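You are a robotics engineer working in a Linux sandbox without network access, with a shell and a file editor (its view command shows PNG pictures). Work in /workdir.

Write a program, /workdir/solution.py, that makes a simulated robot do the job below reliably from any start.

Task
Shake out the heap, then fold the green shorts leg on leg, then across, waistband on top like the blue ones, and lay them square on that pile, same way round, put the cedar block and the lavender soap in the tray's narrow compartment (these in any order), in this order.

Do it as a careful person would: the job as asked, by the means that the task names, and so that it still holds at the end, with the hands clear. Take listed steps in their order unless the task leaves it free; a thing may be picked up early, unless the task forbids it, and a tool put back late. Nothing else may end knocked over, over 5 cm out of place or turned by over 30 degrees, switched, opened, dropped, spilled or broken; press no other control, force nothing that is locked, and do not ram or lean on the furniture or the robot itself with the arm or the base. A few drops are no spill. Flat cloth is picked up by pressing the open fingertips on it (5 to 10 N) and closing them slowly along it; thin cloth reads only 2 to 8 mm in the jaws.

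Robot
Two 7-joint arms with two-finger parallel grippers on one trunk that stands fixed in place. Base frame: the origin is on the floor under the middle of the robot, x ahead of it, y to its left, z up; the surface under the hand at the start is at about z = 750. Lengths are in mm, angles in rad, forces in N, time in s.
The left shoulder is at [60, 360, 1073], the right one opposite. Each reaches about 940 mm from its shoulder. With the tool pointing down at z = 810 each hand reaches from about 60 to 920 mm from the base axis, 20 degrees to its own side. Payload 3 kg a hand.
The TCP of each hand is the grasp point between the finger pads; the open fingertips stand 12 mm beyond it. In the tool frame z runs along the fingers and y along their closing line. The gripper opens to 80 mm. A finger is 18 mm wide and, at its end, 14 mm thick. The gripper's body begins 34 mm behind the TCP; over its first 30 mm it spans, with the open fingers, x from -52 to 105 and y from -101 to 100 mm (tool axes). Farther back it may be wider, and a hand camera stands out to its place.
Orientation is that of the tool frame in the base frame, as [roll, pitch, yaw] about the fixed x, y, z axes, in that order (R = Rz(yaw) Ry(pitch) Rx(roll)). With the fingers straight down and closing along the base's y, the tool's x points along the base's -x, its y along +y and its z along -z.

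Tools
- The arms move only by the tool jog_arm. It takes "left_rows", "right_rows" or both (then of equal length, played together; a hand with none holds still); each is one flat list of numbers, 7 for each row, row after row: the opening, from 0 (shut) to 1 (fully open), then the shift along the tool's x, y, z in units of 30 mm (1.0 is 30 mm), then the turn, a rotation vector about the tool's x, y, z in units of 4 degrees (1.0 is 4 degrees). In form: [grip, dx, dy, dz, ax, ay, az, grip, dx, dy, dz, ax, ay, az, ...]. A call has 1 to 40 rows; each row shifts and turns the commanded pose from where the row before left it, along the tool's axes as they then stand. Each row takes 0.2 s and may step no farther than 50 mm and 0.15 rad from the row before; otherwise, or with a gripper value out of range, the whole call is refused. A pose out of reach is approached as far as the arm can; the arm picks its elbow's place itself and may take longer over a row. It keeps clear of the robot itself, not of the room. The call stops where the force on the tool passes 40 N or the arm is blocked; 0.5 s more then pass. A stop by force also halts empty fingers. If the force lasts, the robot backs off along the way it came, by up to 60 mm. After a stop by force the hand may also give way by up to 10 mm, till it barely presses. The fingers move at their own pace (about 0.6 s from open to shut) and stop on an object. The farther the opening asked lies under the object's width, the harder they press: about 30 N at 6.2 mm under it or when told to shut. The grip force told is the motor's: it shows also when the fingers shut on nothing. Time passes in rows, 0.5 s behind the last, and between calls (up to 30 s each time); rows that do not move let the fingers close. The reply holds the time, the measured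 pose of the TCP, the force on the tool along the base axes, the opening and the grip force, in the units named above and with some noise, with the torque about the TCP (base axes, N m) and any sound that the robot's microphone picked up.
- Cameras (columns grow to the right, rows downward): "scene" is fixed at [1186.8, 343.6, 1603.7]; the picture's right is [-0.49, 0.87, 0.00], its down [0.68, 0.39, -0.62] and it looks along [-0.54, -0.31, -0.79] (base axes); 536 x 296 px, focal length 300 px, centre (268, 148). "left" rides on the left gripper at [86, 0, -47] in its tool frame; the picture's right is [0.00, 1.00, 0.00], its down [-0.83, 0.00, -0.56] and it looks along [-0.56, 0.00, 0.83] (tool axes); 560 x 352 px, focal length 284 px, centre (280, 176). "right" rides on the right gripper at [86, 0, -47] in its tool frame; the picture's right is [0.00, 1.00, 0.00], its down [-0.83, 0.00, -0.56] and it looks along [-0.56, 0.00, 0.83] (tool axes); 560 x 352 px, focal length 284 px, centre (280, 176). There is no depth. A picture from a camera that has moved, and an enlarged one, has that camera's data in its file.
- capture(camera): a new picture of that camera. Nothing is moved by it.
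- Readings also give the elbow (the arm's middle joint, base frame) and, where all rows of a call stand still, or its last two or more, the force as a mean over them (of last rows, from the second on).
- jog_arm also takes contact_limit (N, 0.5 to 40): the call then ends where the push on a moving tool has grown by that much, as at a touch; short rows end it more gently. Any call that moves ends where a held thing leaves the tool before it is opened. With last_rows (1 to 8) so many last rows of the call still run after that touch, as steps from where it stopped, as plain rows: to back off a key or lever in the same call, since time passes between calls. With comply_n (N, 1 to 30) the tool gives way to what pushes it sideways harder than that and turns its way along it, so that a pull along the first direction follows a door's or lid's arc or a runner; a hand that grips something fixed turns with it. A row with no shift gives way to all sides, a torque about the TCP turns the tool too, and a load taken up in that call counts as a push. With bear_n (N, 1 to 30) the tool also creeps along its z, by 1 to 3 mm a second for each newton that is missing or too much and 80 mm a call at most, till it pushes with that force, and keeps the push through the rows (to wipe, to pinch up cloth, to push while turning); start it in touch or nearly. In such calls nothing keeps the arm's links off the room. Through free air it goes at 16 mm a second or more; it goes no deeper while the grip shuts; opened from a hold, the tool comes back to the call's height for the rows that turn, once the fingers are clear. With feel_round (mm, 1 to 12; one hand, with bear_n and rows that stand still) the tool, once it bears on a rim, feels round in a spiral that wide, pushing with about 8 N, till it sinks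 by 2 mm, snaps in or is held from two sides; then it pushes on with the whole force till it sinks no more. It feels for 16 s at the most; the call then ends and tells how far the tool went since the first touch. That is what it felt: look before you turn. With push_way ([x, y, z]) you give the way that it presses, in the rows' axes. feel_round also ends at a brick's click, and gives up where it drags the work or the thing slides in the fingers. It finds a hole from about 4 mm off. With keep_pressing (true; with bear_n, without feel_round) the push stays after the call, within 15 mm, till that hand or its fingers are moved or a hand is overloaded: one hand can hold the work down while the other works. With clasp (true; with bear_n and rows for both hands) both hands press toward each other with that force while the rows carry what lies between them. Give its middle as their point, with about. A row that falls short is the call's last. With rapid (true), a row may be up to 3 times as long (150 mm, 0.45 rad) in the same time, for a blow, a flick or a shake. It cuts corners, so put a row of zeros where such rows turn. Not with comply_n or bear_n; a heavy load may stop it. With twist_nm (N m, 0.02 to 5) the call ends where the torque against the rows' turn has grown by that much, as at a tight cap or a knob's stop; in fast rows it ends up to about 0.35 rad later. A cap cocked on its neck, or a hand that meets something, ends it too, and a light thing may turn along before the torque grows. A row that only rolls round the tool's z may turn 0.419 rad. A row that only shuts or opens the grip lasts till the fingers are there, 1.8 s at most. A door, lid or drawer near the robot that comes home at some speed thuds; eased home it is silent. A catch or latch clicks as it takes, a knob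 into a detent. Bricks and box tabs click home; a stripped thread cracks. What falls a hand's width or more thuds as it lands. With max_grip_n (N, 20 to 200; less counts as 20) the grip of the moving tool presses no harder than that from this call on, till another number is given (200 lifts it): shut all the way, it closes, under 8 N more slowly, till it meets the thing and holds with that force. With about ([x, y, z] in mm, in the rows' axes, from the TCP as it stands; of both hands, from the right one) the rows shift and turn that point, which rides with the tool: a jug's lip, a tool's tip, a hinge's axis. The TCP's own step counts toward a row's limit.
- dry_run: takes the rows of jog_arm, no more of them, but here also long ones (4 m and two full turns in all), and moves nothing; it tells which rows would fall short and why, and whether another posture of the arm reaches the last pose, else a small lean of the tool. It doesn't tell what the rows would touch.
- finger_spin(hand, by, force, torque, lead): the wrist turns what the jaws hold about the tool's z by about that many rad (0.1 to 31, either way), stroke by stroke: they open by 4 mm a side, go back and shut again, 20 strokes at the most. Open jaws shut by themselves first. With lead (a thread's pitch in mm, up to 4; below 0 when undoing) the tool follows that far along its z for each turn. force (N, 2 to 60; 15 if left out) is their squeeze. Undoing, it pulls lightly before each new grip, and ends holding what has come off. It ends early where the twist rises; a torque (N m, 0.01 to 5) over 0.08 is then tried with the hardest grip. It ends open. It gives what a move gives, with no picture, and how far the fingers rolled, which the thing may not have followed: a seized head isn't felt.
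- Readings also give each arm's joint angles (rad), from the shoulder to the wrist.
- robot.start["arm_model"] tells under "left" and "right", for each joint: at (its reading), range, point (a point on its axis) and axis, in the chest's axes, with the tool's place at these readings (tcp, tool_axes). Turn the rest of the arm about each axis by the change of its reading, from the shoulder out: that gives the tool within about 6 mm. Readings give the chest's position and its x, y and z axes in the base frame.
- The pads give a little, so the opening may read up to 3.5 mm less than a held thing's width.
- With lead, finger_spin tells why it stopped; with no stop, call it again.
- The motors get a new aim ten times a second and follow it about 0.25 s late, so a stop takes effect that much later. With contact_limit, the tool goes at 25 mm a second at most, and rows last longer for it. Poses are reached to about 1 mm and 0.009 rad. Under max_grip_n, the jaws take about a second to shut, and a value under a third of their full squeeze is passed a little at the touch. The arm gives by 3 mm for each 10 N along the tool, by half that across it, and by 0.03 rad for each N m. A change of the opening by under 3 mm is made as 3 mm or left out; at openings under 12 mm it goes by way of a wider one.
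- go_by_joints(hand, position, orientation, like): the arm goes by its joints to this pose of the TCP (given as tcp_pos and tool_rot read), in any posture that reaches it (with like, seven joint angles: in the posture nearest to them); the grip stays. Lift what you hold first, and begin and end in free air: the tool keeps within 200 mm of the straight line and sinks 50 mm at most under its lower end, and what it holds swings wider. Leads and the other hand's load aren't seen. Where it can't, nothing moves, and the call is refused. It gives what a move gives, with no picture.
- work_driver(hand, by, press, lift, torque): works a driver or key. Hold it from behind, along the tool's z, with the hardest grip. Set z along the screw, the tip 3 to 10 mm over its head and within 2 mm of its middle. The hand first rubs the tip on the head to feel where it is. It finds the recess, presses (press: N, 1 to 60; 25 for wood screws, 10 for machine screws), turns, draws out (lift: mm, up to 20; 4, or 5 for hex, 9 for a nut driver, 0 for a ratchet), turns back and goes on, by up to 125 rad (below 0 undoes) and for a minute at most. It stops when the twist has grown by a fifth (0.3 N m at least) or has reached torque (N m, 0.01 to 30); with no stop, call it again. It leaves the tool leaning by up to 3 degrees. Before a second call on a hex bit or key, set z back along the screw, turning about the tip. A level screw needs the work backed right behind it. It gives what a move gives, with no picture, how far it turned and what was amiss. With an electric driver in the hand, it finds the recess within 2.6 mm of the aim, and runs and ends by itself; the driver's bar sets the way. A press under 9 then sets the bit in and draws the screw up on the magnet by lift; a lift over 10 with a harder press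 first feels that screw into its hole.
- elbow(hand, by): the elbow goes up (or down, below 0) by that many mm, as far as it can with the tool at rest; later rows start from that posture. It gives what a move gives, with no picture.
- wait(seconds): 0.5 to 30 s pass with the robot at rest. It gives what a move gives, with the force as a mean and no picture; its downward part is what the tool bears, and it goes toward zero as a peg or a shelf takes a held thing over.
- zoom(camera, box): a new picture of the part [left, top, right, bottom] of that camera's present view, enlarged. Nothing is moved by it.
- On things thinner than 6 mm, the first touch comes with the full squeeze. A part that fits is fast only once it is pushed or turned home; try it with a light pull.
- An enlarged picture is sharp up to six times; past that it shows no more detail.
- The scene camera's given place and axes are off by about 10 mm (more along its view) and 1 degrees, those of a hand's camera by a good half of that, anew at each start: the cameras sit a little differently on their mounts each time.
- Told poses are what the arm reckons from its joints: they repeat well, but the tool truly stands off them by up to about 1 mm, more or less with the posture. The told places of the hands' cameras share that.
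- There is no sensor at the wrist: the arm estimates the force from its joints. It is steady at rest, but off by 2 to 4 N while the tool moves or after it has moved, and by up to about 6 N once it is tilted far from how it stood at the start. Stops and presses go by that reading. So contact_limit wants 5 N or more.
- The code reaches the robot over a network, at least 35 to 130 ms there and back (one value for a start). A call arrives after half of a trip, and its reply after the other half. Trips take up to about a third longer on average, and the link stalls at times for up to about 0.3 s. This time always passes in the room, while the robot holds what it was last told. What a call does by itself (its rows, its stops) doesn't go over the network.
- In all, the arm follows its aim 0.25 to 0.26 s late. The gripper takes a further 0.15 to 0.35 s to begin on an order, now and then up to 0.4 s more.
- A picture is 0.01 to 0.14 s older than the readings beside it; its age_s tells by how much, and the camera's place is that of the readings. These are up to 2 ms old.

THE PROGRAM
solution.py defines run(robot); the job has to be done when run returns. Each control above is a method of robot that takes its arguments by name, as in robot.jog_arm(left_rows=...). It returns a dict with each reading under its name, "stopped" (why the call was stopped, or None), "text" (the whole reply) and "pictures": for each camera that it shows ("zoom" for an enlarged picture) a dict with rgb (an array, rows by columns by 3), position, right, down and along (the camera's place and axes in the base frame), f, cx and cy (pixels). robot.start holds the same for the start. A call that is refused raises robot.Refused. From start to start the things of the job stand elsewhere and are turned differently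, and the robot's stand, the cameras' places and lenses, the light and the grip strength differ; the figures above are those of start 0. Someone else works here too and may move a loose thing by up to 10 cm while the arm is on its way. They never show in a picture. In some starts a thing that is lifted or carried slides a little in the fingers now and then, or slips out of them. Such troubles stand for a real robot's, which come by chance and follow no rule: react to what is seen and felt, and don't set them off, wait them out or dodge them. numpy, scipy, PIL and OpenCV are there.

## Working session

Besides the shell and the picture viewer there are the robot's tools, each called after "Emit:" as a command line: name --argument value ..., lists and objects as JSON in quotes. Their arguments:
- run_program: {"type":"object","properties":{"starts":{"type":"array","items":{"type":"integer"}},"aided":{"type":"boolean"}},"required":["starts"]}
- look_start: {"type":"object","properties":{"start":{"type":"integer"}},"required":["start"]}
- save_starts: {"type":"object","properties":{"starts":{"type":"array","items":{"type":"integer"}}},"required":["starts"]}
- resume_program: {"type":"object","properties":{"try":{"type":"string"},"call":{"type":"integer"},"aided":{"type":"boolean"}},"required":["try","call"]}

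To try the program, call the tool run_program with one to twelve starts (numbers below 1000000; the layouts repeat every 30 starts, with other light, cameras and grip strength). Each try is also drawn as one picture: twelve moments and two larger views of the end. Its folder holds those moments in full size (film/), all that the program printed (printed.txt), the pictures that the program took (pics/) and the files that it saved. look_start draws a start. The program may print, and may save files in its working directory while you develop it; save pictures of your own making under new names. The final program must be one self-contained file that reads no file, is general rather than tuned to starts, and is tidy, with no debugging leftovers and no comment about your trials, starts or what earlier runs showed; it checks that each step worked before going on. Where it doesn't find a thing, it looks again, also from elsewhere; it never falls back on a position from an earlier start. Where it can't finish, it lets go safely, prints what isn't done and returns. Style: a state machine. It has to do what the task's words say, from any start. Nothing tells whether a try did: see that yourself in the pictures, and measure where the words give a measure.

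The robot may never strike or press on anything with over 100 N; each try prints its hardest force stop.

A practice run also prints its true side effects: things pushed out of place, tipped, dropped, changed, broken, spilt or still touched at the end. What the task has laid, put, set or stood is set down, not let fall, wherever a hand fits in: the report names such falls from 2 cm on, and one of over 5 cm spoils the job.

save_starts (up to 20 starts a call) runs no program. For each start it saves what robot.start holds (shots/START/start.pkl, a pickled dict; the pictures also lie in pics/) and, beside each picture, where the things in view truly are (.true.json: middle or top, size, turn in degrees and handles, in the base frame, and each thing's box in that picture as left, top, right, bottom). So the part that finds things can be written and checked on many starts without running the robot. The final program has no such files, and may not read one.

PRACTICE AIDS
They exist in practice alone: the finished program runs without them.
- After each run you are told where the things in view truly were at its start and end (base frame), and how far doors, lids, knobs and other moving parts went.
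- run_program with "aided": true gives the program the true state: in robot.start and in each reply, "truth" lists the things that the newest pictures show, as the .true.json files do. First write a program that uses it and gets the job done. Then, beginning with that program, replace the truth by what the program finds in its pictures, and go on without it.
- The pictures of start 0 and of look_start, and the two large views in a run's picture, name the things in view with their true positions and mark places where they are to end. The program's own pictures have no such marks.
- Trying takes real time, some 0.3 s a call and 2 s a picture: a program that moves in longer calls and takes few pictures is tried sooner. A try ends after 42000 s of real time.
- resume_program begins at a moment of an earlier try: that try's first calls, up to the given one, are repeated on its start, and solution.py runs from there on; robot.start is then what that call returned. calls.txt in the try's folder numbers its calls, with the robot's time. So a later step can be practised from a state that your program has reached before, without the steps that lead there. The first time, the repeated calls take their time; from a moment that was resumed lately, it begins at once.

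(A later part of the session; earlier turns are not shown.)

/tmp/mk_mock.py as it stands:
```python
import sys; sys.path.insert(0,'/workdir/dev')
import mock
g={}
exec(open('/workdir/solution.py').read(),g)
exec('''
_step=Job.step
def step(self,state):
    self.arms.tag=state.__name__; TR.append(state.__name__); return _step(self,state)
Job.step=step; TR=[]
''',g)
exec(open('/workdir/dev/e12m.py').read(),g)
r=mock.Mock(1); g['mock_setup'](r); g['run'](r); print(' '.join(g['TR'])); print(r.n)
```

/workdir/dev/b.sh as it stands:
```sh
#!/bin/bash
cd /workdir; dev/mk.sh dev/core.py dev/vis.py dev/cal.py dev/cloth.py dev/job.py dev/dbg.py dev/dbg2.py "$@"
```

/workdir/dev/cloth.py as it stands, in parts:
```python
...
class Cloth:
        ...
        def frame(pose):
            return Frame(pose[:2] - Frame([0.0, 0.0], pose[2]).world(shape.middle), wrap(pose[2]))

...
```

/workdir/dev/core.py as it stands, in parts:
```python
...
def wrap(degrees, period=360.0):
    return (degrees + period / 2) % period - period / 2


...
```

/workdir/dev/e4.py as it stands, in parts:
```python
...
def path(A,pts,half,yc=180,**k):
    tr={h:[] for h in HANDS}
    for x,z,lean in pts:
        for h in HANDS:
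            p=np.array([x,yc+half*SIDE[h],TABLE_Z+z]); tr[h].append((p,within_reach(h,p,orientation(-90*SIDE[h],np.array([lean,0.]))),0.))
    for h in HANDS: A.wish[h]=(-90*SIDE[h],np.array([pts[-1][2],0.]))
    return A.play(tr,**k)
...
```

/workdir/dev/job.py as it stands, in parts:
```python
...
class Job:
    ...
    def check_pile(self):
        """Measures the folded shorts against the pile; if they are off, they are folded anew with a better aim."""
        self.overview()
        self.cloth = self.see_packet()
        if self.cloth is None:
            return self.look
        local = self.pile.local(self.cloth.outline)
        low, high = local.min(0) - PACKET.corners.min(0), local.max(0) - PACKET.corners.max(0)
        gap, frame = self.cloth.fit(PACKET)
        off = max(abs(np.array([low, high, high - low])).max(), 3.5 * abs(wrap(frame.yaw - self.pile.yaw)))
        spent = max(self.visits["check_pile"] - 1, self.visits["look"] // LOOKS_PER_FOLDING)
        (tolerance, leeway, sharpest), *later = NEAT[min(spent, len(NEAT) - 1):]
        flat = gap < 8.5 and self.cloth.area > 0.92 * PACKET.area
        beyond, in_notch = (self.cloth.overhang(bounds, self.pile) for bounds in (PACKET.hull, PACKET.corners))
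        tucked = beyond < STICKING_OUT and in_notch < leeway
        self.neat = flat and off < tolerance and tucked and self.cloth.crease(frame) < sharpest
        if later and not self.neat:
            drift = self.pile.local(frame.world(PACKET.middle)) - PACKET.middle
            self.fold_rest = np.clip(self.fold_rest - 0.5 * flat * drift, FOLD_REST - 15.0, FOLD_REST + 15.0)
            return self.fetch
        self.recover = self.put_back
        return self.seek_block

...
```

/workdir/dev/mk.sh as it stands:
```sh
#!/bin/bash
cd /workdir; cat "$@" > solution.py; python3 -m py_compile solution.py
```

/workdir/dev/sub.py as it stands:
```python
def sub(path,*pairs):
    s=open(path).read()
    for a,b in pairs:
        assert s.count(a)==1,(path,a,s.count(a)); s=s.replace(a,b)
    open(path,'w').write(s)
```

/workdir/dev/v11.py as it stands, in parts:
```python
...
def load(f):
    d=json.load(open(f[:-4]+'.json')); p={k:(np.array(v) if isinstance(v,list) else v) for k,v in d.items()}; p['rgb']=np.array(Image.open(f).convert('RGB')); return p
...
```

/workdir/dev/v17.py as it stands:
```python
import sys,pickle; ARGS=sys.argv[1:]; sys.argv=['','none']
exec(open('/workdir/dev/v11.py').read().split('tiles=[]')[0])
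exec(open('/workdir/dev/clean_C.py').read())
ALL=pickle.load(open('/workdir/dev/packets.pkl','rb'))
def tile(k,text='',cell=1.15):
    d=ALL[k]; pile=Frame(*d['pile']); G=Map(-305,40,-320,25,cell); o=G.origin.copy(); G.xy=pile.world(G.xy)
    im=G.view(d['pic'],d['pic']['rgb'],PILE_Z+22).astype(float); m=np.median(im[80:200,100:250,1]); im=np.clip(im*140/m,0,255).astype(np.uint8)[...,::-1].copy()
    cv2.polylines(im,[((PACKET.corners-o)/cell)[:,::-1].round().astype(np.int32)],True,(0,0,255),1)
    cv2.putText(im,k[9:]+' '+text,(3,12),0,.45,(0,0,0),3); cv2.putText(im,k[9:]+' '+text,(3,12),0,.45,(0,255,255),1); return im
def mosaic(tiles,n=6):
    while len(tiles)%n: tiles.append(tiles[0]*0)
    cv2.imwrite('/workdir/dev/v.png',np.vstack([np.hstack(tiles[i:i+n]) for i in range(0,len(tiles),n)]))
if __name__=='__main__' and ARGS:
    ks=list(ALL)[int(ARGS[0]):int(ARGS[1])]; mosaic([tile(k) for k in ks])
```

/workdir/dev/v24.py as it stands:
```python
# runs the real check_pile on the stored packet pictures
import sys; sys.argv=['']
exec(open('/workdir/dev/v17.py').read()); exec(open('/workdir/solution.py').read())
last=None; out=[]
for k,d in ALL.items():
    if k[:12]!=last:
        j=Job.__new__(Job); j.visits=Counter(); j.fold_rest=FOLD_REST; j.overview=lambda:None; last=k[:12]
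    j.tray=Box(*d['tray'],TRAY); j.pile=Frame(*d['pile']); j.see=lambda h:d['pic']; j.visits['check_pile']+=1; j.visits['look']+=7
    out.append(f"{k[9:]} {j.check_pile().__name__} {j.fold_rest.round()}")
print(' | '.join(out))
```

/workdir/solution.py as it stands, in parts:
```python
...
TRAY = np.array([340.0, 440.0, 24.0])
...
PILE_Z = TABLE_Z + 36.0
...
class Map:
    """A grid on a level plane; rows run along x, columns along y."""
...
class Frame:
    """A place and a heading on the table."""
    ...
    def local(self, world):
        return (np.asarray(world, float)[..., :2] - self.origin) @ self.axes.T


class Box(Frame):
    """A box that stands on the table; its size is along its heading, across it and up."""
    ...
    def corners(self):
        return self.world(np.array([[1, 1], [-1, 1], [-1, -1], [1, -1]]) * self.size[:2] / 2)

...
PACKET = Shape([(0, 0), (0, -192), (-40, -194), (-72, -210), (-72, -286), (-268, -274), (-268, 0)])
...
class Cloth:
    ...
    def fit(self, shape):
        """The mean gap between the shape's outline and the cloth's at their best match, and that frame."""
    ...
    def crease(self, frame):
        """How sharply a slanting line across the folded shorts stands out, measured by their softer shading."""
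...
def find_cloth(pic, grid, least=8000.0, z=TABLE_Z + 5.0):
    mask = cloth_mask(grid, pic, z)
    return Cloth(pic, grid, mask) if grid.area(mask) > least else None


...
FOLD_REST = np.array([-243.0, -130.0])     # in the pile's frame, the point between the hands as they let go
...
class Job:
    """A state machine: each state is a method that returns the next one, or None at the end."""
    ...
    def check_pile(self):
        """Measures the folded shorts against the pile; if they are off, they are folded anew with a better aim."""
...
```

View /workdir/dev/v.png

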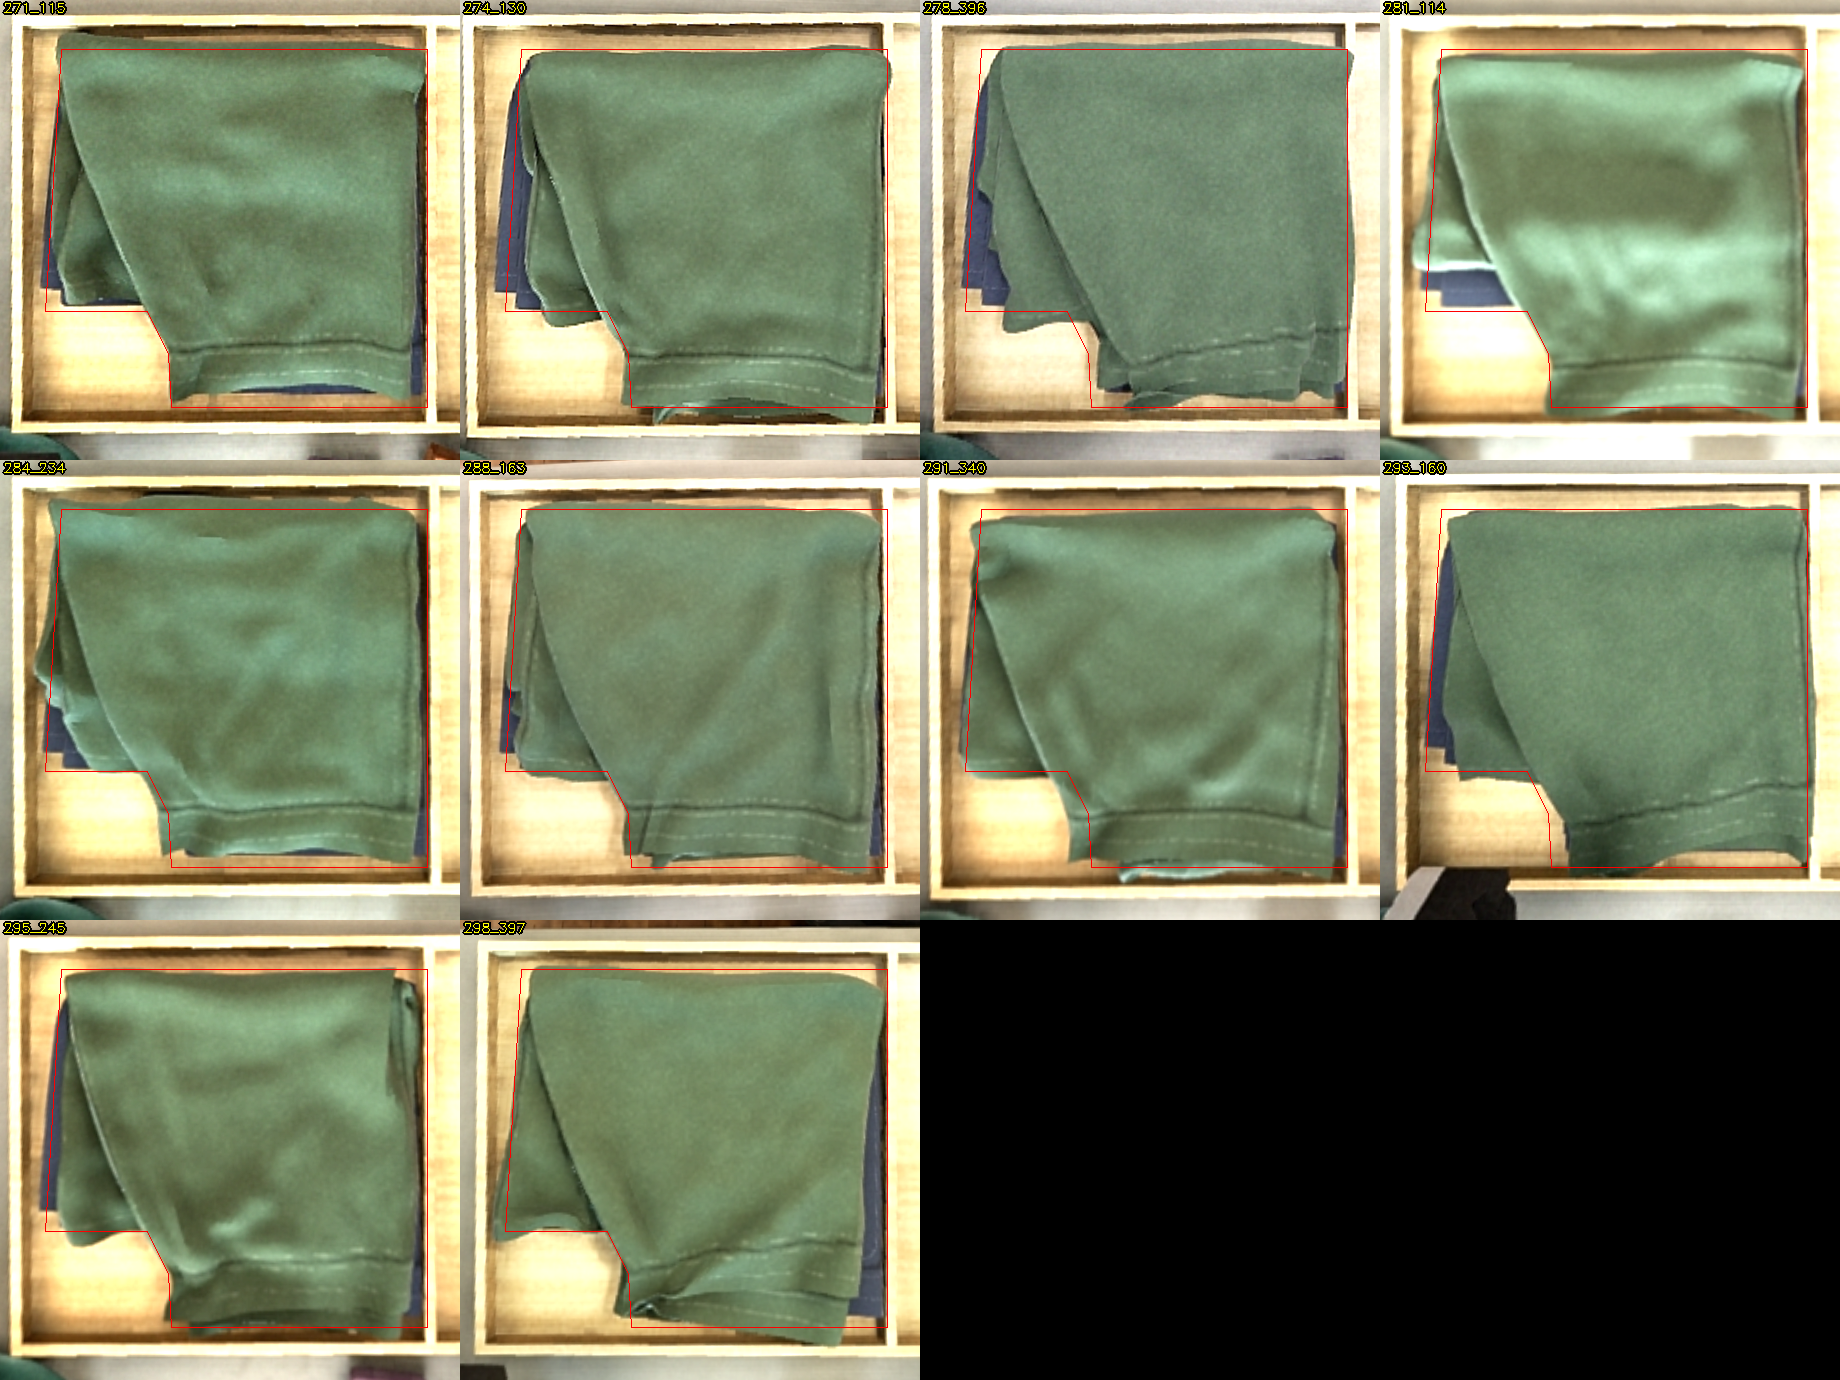

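View /workdir/dev/w.png

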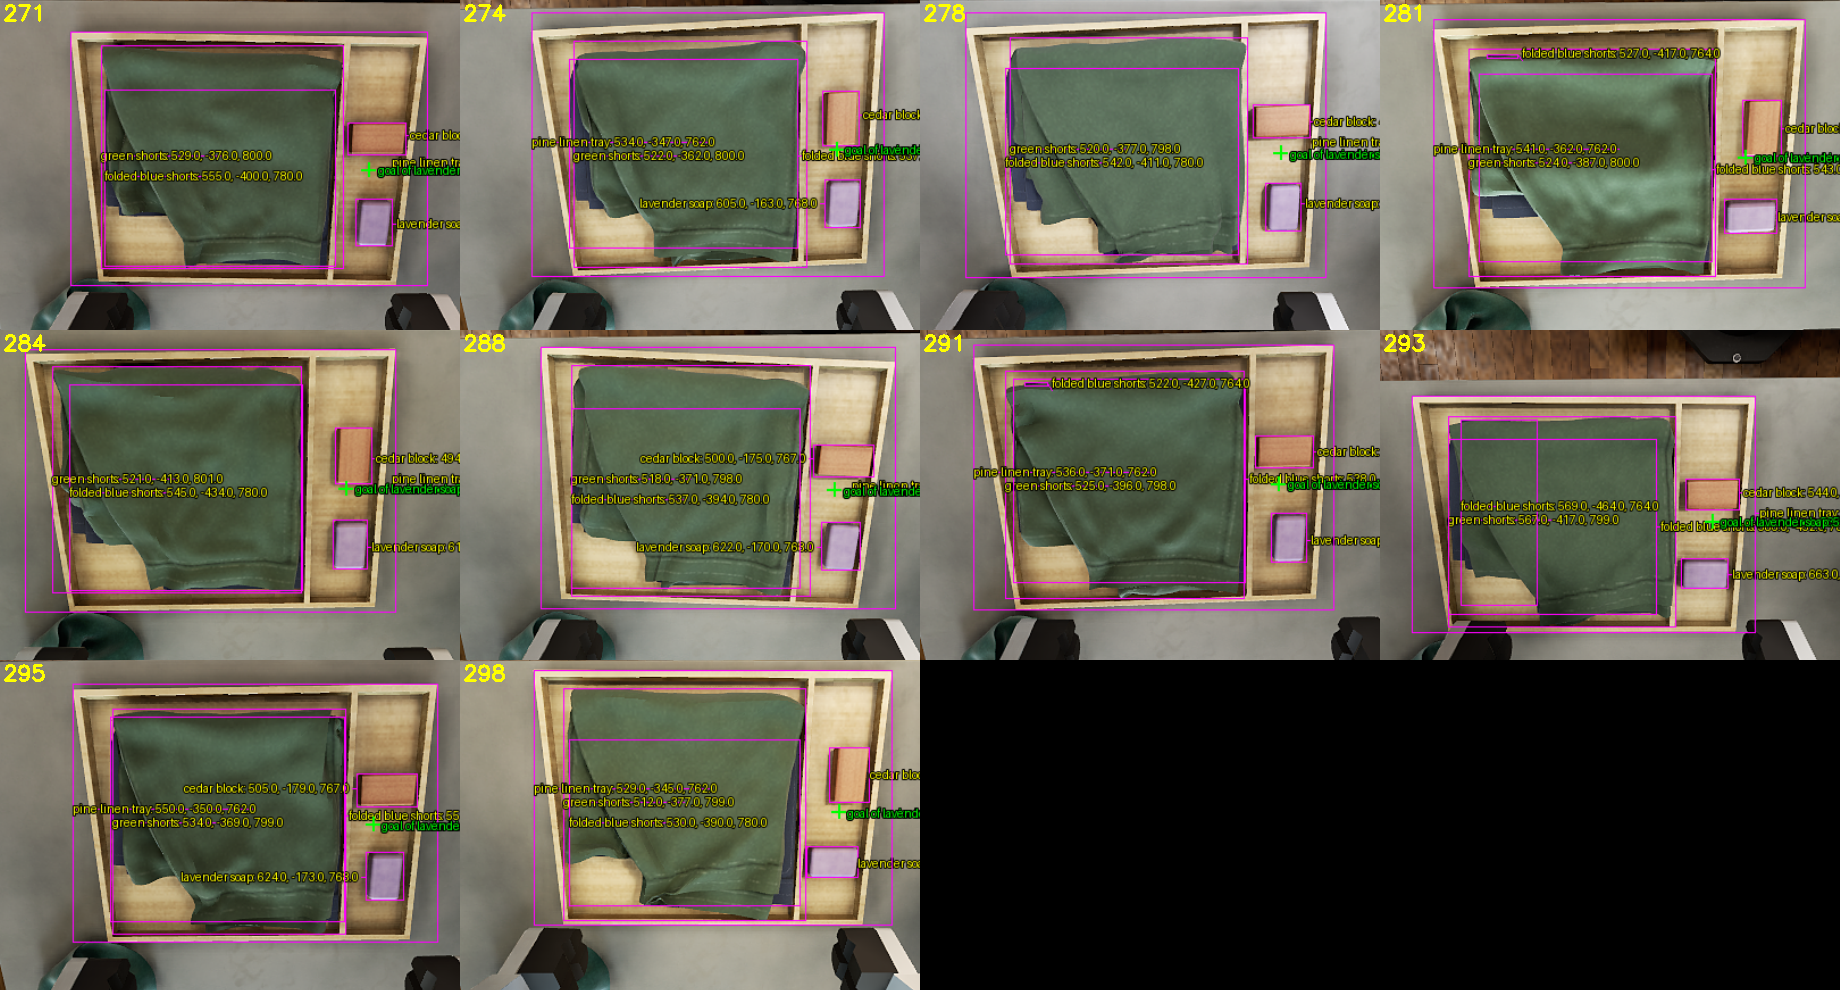

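```bash
cd /workdir && python3 - <<'E'
import sys; sys.argv=['']
exec(open('dev/v17.py').read()); exec(open('solution.py').read())
for k,d in ALL.items():
    if not k.startswith('041'): continue
    pile=Frame(*d['pile']); x,y=d['tray'][0]; c=find_cloth(d['pic'],Map(x-260,x+260,y-320,y+320,1.5),20000,PILE_Z+22)
    l=pile.local(c.outline); lo,hi=l.min(0)-PACKET.corners.min(0),l.max(0)-PACKET.corners.max(0); g,fr=c.fit(PACKET)
    P=PACKET.corners; B=np.vstack([np.linspace(a,b,40) for a,b in zip(P,np.roll(P,-1,0))])
    short=max(-cv2.pointPolygonTest(l.astype(np.float32),tuple(map(float,p)),True) for p in B)
    print(k[9:],'edges',lo.round(),hi.round(),'size',(hi-lo).round(),'gap %.1f crease %.2f short %.0f'%(g,c.crease(fr),short))
E
for s in 278 291 295 298 284; do echo == $s; grep -n -i -e stop -e thud -e slip -e left\ the runs/041_start$s/calls.txt | cut -c1-220 | head -20; done; head -c 900 runs/041_start278/calls.txt; ls runs/041_start278
```

```text
271_115 edges [-13.   6.] [-6. -2.] size [ 6. -7.] gap 4.7 crease 0.11 short 18
274_130 edges [-2. 10.] [12.  3.] size [14. -7.] gap 4.4 crease 0.22 short 26
278_396 edges [-8.  9.] [1. 6.] size [ 9. -4.] gap 4.7 crease 0.29 short 31
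281_114 edges [ 2. -9.] [ 8. -2.] size [6. 8.] gap 4.4 crease 0.09 short 35
284_131 edges [-5. 16.] [-2.  2.] size [  3. -14.] gap 5.0 crease 0.24 short 23
284_234 edges [-11.  -8.] [-5. -4.] size [6. 4.] gap 3.5 crease 0.20 short 29
288_163 edges [-6.  1.] [ 4. -5.] size [10. -5.] gap 4.1 crease 0.37 short 15
291_118 edges [-6.  2.] [ 4. -3.] size [10. -5.] gap 6.3 crease 0.21 short 21
291_340 edges [-0. -2.] [10. -6.] size [10. -4.] gap 3.0 crease 0.27 short 17
293_160 edges [-3. 12.] [6. 6.] size [ 9. -6.] gap 4.5 crease 0.32 short 24
295_245 edges [0. 8.] [ 8. -7.] size [  8. -15.] gap 5.4 crease 0.17 short 20
298_170 edges [-5. 11.] [ 5. -5.] size [  9. -16.] gap 7.9 crease 0.12 short 32
298_397 edges [-2. -8.] [14. -2.] size [16.  6.] gap 5.6 crease 0.20 short 31
== 278
== 291
== 295
== 298
== 284
1 2.5 s jog_arm
2 2.6 s capture
3 2.6 s capture
4 5.2 s jog_arm
5 5.2 s capture
6 5.3 s capture
7 8.1 s jog_arm
8 8.2 s capture
9 8.2 s capture
10 13.7 s jog_arm
11 13.8 s capture
12 15.8 s jog_arm
13 16.9 s jog_arm
14 21.4 s jog_arm
15 24.3 s jog_arm
16 27.3 s jog_arm
17 27.4 s capture
18 31.9 s jog_arm
19 33.3 s jog_arm
20 35.2 s jog_arm
21 35.3 s capture
22 36.9 s jog_arm
23 39.2 s jog_arm
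24 41.1 s jog_arm
25 44.3 s jog_arm
26 47.7 s jog_arm
27 50.6 s jog_arm
28 50.7 s capture
29 54.4 s jog_arm
30 57.0 s jog_arm
31 59.3 s jog_arm
32 59.4 s capture
33 61.0 s jog_arm
34 62.9 s jog_arm
35 64.8 s jog_arm
36 69.6 s jog_arm
37 73.2 s jog_arm
38 76.8 s jog_arm
39 76.9 s capture
40 80.6 s jog_arm
41 83.2 s jog_arm
42 86.0 s jog_arm
43 86.0 s capture
44 88.4 s jog_arm
45 90.0 s jog_arm
46 91.1 s jog_arm
47 99.5 s jog_arm
48 102.3 s jog_arm
49 105.2 s jog_arm
50 105.2 s capture
51 108.9 s jog_calls.txt
film
film.png
pics
printed.txt
solution.py
```

View /workdir/runs/041_start281/film.png

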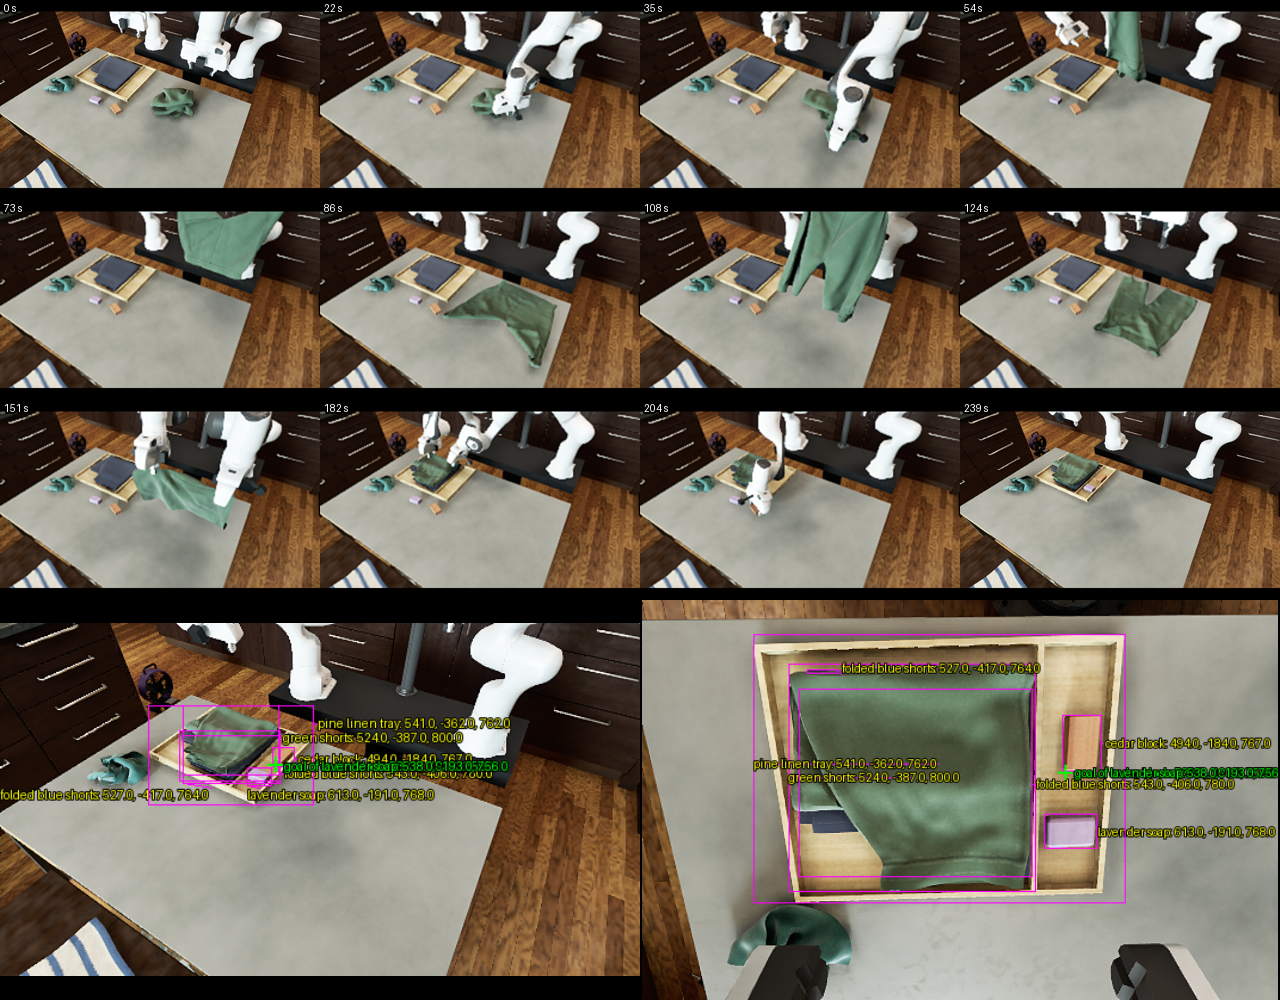

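```bash
cd /workdir && grep -n "PACKET =" -A3 solution.py; grep -n "class Shape" -A32 solution.py; grep -n "def overhang" -A10 solution.py; grep -n "def fit" -A28 solution.py | head -70; python3 - <<'E'
import sys; sys.argv=['']
exec(open('dev/v17.py').read()); exec(open('solution.py').read())
for k,d in ALL.items():
    j=Job.__new__(Job); j.visits=Counter(); j.fold_rest=FOLD_REST; j.overview=lambda:None
    j.tray=Box(*d['tray'],TRAY); j.pile=Frame(*d['pile']); j.see=lambda h:d['pic']; j.visits['check_pile']+=1
    if j.check_pile().__name__!='seek_block': continue
    l=j.pile.local(j.cloth.outline).astype(np.float32); P=PACKET.corners
    print(k[9:],[round(np.median([-cv2.pointPolygonTest(l,tuple(map(float,p)),True) for p in np.linspace(a,b,21)])) for a,b in zip(P,np.roll(P,-1,0))],
      'mid',[round(-cv2.pointPolygonTest(l,tuple(map(float,(a+b)/2)),True)) for a,b in zip(P,np.roll(P,-1,0))],
      'corner',[round(-cv2.pointPolygonTest(l,tuple(map(float,a)),True)) for a in P])
E
```

```text
582:PACKET = Shape([(0, 0), (0, -192), (-40, -194), (-72, -210), (-72, -286), (-268, -274), (-268, 0)])
583-
584-
585-class Corner:
558:class Shape:
559-    """An outline of the shorts: the origin is the middle of the waist, the legs point to -x."""
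560-
561-    def __init__(self, corners):
562-        self.corners = np.array(corners, float)
563-        edges = zip(self.corners, np.roll(self.corners, -1, 0))
564-        self.outline = np.vstack([np.linspace(a, b, int(np.linalg.norm(b - a) / 2), False) for a, b in edges])
565-        self.tree = cKDTree(self.outline)
566-        self.hull = cv2.convexHull(self.corners.astype(np.float32))
567-        moments = cv2.moments(self.corners.astype(np.float32))
568-        self.area = moments["m00"]
569-        self.middle = np.array([moments["m10"], moments["m01"]]) / self.area
570-
571-
572-WAIST, HEM, LENGTH = 195.0, 277.0, 462.0
573-FOLD_AT = 264.0            # from the waist to the cross fold
574-ONE_SIDE = [(0, 0), (0, WAIST), (-40, WAIST + 2), (-130, 236), (-260, 266), (-LENGTH, HEM), (-442, 33), (-265, 14),
575-            (-250, 0)]
576-FLAT = Shape(mirrored(ONE_SIDE))
577-TUCKED = Shape(mirrored([(-18, 0), (0, 167), (-35, 158), (-200, 208), (-450, 250), (-465, 60), (-285, 12),
578-                         (-280, 0)]))
579-STRADDLED = Shape(mirrored([(4, 0), (0, 187), (-45, 190), (-150, 232), (-260, 255), (-440, 282), (-448, 255),
580-                            (-285, 0)]))
581-LEG_ON_LEG = Shape([(x, -y) for x, y in ONE_SIDE])
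582-PACKET = Shape([(0, 0), (0, -192), (-40, -194), (-72, -210), (-72, -286), (-268, -274), (-268, 0)])
583-
584-
585-class Corner:
586-    """A tip of the cloth's outline and the way into the cloth from there."""
587-
588-    def __init__(self, tip, inward):
589-        self.tip, self.inward = np.array(tip, float), unit(inward)
590-
670:    def overhang(self, corners, frame):
671-        """How far the cloth sticks out beyond a polygon in that frame at the most."""
672-        polygon = corners.astype(np.float32)
673-        return -min(cv2.pointPolygonTest(polygon, (float(x), float(y)), True) for x, y in frame.local(self.outline))
674-
675-    def crease(self, frame):
676-        """How sharply a slanting line across the folded shorts stands out, measured by their softer shading."""
677-        light, lines, shading = colours(self.pic)[..., 2].copy(), [], []
678-        for slant in range(-52, -11, 4):
679-            patch = Map(-55.0, 55.0, -48.0, 48.0, 1.0)
680-            patch.xy = Frame(frame.world([-150.0, -100.0]), frame.yaw + slant).world(patch.xy)
637:    def fit(self, shape):
638-        """The mean gap between the shape's outline and the cloth's at their best match, and that frame."""
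639-        tree, seen, drawn = cKDTree(self.outline), self.outline[::7], shape.outline[::7]
640-
641-        def frame(pose):
642-            return Frame(pose[:2] - Frame([0.0, 0.0], pose[2]).world(shape.middle), wrap(pose[2]))
643-
644-        def gaps(pose):
645-            placed = frame(pose)
646-            return np.concatenate([shape.tree.query(placed.local(seen))[0], tree.query(placed.world(drawn))[0]])
647-
648-        poses = [np.array([*self.sparse.mean(0), yaw]) for yaw in range(0, 360, 10)]
649-        means = np.array([gaps(pose).mean() for pose in poses])
650-        lows = [i for i in np.argsort(means) if means[i] <= min(means[i - 1], means[(i + 1) % 36])]
651-        fits = [optimize.least_squares(gaps, poses[i], loss="soft_l1", f_scale=10.0, x_scale=[1.0, 1.0, 0.2],
652-                                       max_nfev=12) for i in lows[:3]]
653-        best = min(fits, key=lambda fit: fit.fun.mean())
654-        return best.fun.mean(), frame(best.x)
655-
656-    def waist_corner(self, frame, side):
657-        return self.corner(np.array([1.0, 0.75 * side]) @ frame.axes, frame.world([0.0, WAIST * side]))
658-
659-    def hem_corner(self, frame, side):
660-        return self.corner(np.array([-1.0, 0.75 * side]) @ frame.axes, frame.world([-450.0, 260.0 * side]))
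661-
662-    def cross_line(self, frame):
663-        """Where the line of the cross fold meets the middle fold of shorts that lie leg on leg, and its length."""
664-        local = frame.local(self.outline)
665-        waist = np.median(local[(local[:, 0] > -90.0) & (abs(local[:, 1] + WAIST / 2) < 60.0), 0])
174_152 [13, 8, 8, -2, -1, -5, 8] mid [12, 6, 9, -2, -3, -4, 7] corner [16, 17, 8, -1, 12, 14, 10]
179_154 [4, -13, -13, -12, -2, 4, 14] mid [5, -13, -14, -12, -4, 4, 12] corner [24, -2, -13, -16, 7, 9, 15]
180_119 [4, -7, -7, 0, -5, -2, 6] mid [4, -7, -7, 3, -4, -4, 7] corner [9, 4, -7, -9, 4, -1, 10]
211_714 [5, 8, 7, 3, -6, -5, 8] mid [4, 7, 7, 3, -8, -5, 6] corner [12, 22, 8, 1, 11, 8, 13]
213_469 [6, 9, 7, -2, -1, 1, 7] mid [6, 8, 6, -9, 0, 0, 8] corner [11, 12, 9, -3, 22, 2, 11]
215_293 [0, -6, -5, -3, 3, 4, 8] mid [0, -8, -4, -6, 2, 4, 6] corner [23, -1, -4, -7, 11, 13, 11]
216_298 [4, 3, -4, 6, 4, 0, 5] mid [6, 5, -4, 6, 4, -2, 5] corner [22, 3, -1, -6, 16, 0, 10]
220_517 [4, -8, -9, 6, 5, -6, 14] mid [2, -10, -9, 6, 5, -3, 13] corner [23, 4, -9, -10, 30, 2, 16]
226_215 [10, -4, -10, 5, -4, 4, 9] mid [7, -4, -10, 3, -5, 3, 6] corner [24, 14, -8, -12, 23, 4, 14]
231_848 [6, 5, 3, -6, -4, -1, 10] mid [4, 1, 2, -7, -5, -2, 12] corner [20, 12, 4, -6, 20, 5, 6]
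236_128 [19, 0, -2, -2, 4, -2, 8] mid [16, 0, -1, -7, 3, -9, 8] corner [34, 19, -6, -2, 19, 4, 14]
240_203 [-1, 5, 2, -2, 0, 0, 3] mid [-2, 2, 1, -3, -3, -2, 2] corner [14, 10, 4, -1, 21, 6, 12]
240_386 [3, -1, -7, 4, 8, -4, 11] mid [4, -1, -7, 3, 11, -2, 10] corner [18, -1, -6, -7, 26, 4, 12]
240_603 [5, 4, 4, 8, 10, -1, 6] mid [5, 4, 4, 8, 13, 1, 5] corner [15, 6, 6, 3, 26, 11, 9]
242_128 [8, -5, -1, -5, 4, -1, 2] mid [8, -8, 1, -5, 3, -1, 2] corner [21, 10, -5, -5, 6, 13, 5]
249_169 [13, 10, 10, 2, 2, -9, 2] mid [21, 10, 10, -4, -5, -9, 3] corner [16, 13, 12, 2, 29, 0, 1]
252_768 [-10, -6, -8, -11, -3, 9, 12] mid [-10, -6, -8, -11, -3, 9, 11] corner [20, -7, -6, -12, 0, 15, 18]
253_368 [-3, -3, -2, -9, -4, 2, 12] mid [-4, -6, -2, -10, -6, 2, 12] corner [27, 3, -3, -9, 2, 5, 14]
257_254 [3, 16, 6, 16, 6, 0, 0] mid [1, 16, 6, 15, -1, -2, -2] corner [3, 20, 8, 4, 30, 10, 6]
259_306 [7, -2, -2, 0, -4, -2, 12] mid [10, -2, -2, -1, -4, -2, 13] corner [20, 0, -1, -3, 12, 5, 10]
260_185 [14, 14, 9, 8, 7, -9, 9] mid [20, 14, 10, 2, 4, -8, 11] corner [22, 17, 10, 8, 33, 8, 4]
263_781 [3, 4, 2, -1, 3, 1, 3] mid [6, 4, 2, -4, -1, 3, 3] corner [13, 2, 5, -4, 30, 8, 3]
271_115 [12, 2, 1, 8, 2, -4, 10] mid [15, 1, 1, 8, 0, -3, 10] corner [16, 7, 2, -1, 18, -2, 5]
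274_130 [-4, -3, -3, -5, 12, 3, 4] mid [-6, -3, -4, -9, 13, 3, 2] corner [11, 2, -2, -6, 26, 10, 6]
278_396 [7, 7, 8, -7, 8, -3, 0] mid [10, 6, 9, -8, 3, -3, -4] corner [14, 16, 8, -7, 29, 12, 1]
281_114 [-2, 1, -1, 26, -3, 5, 5] mid [-1, 1, -1, 26, -4, 5, 4] corner [11, -3, 1, -3, 33, 7, 13]
284_234 [10, -5, -4, 1, -3, -5, 6] mid [12, -6, -3, 1, -7, -7, 5] corner [14, 12, -6, -5, 29, -6, 13]
288_163 [7, -1, -1, -5, -1, -1, 8] mid [9, -4, -1, -4, -3, -1, 8] corner [15, 11, -1, -6, 13, 5, 12]
291_340 [-3, -11, -12, -4, -2, 3, 7] mid [-3, -11, -12, -4, -3, 2, 7] corner [11, 9, -15, -12, 2, 9, 17]
293_160 [7, 14, 6, -3, 12, 1, -3] mid [10, 16, 6, -3, 12, 2, -3] corner [5, 14, 8, -7, 24, 10, 7]
295_245 [1, 3, 0, 0, 7, 4, 10] mid [2, 0, 0, -6, 6, 6, 10] corner [20, 7, 3, -2, 13, 9, 17]
298_397 [3, -5, -1, 0, 1, 4, 18] mid [-3, -8, 0, 3, 0, 4, 18] corner [31, 9, -4, -1, -6, 9, 16]
```

```bash
cd /workdir && python3 - <<'E'
exec(open('dev/sub.py').read())
sub('dev/cloth.py',('''    def crease(self, frame):
''','''    def shortfall(self, corners, frame):
        """How far the cloth stays short of any one edge of a polygon in that frame."""
        outline = frame.local(self.outline).astype(np.float32)
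        return -min(np.median([cv2.pointPolygonTest(outline, (float(x), float(y)), True) for x, y in edge])
                    for edge in np.linspace(corners, np.roll(corners, -1, 0), 21, axis=1))

    def crease(self, frame):
'''))
sub('dev/job.py',('''        off = max(abs(np.array([low, high, high - low])).max(), 3.5 * abs(wrap(frame.yaw - self.pile.yaw)))
''','''        off = max(abs(np.array([low, high, high - low])).max(), 3.5 * abs(wrap(frame.yaw - self.pile.yaw)),
                  self.cloth.shortfall(PACKET.corners, self.pile))
'''))
E
dev/mk.sh dev/core.py dev/vis.py dev/cal.py dev/cloth.py dev/job.py && cp solution.py dev/clean_F.py && awk 'length>120' solution.py; python3 dev/v24.py | tr '|' '\n' | grep seek | cut -c1-10 | tr -d '\n'; echo; python3 /tmp/mk_mock.py 2>&1 | grep -v -e NEAR -e WRIST | tail -n 3 | cut -c1-100
python3 - <<'E'
import glob,os,json,cv2,numpy as np
T=[]
for s in (278,295):
    for f in sorted(glob.glob(f'runs/041_start{s}/pics/*_left.png'),key=lambda f:int(os.path.basename(f).split('_')[0])):
        if json.load(open(f[:-4]+'.json'))['position'][2]>1300:
            im=cv2.resize(cv2.imread(f),(280,176),interpolation=cv2.INTER_AREA); cv2.putText(im,f"{s} {os.path.basename(f)[:3]}",(3,14),0,.5,(0,255,255),1); T.append(im)
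while len(T)%6: T.append(T[0]*0)
cv2.imwrite('dev/v.png',np.vstack([np.hstack(T[i:i+6]) for i in range(0,len(T),6)]))
E
```

```text
 174_152 s 179_154 s 180_119 s 211_714 s 213_469 s 214_1053  215_293 s 216_298 s 220_517 s 226_215 s 231_848 s 236_128 s 240_203 s 240_386 s 240_603 s 242_128 s 249_169 s 252_768 s 253_368 s 257_254 s 259_306 s 260_185 s 263_781 s 271_115 s 274_130 s 278_396 s 284_234 s 288_163 s 291_340 s 293_160 s 295_245 s 298_397 s
The job is done.
survey look lift_heap shake_out change_hold shake_out change_hold shake_out change_hold shake_out ch
341
```

View /workdir/dev/v.png

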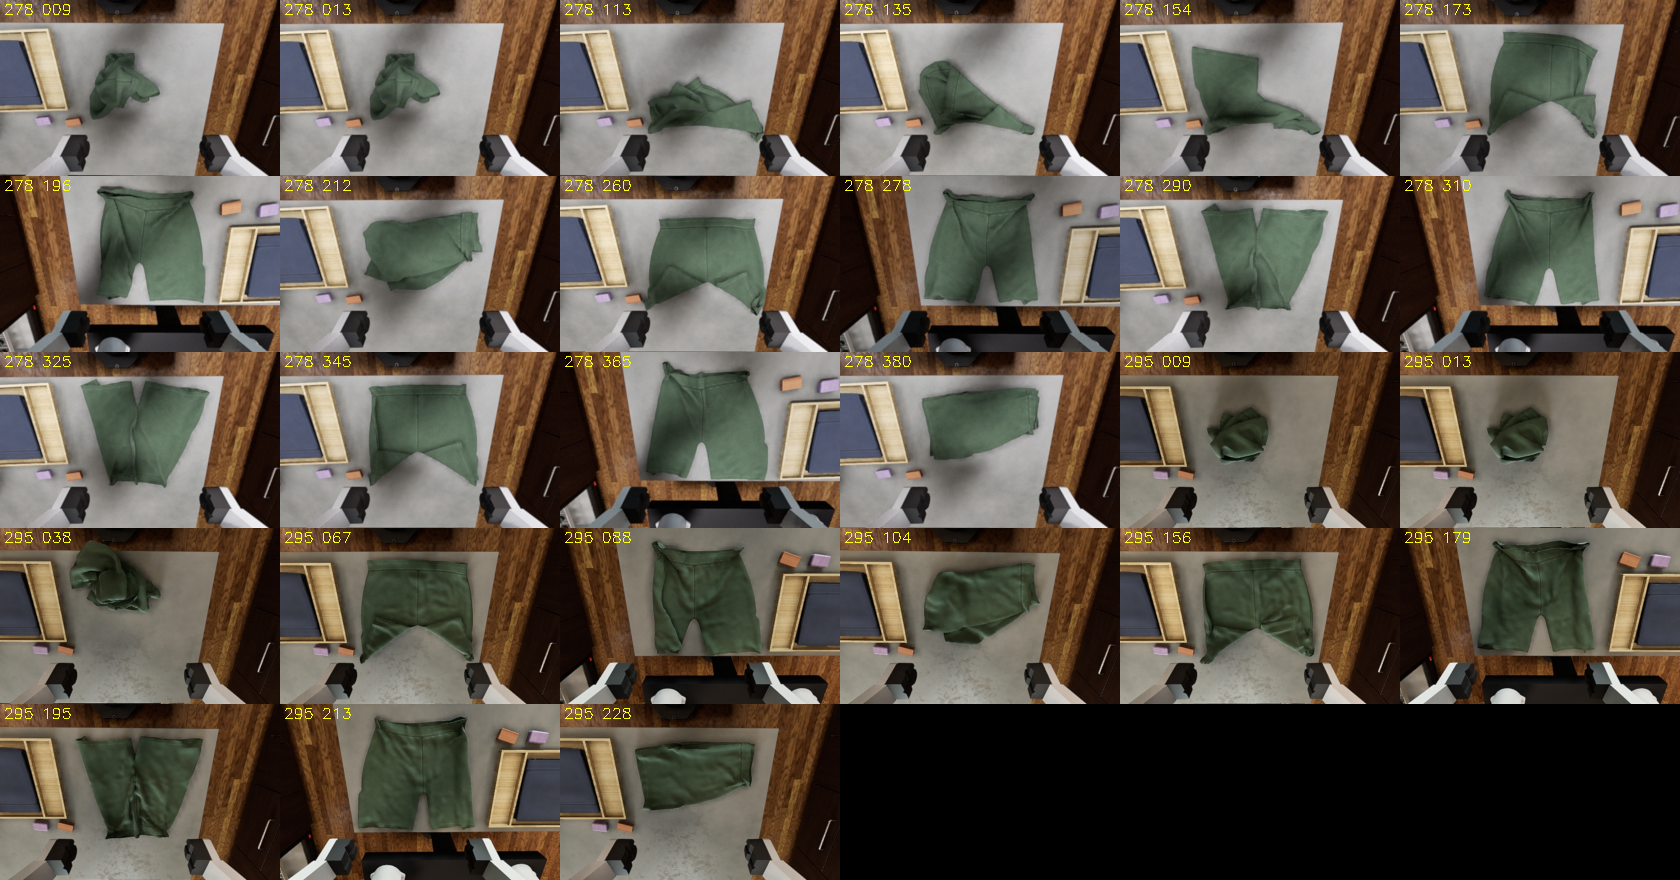

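```bash
cd /workdir && ls runs | grep -E 'start3[0-9][0-9]$'; cmp solution.py dev/clean_F.py && echo same
```

```text
same
```

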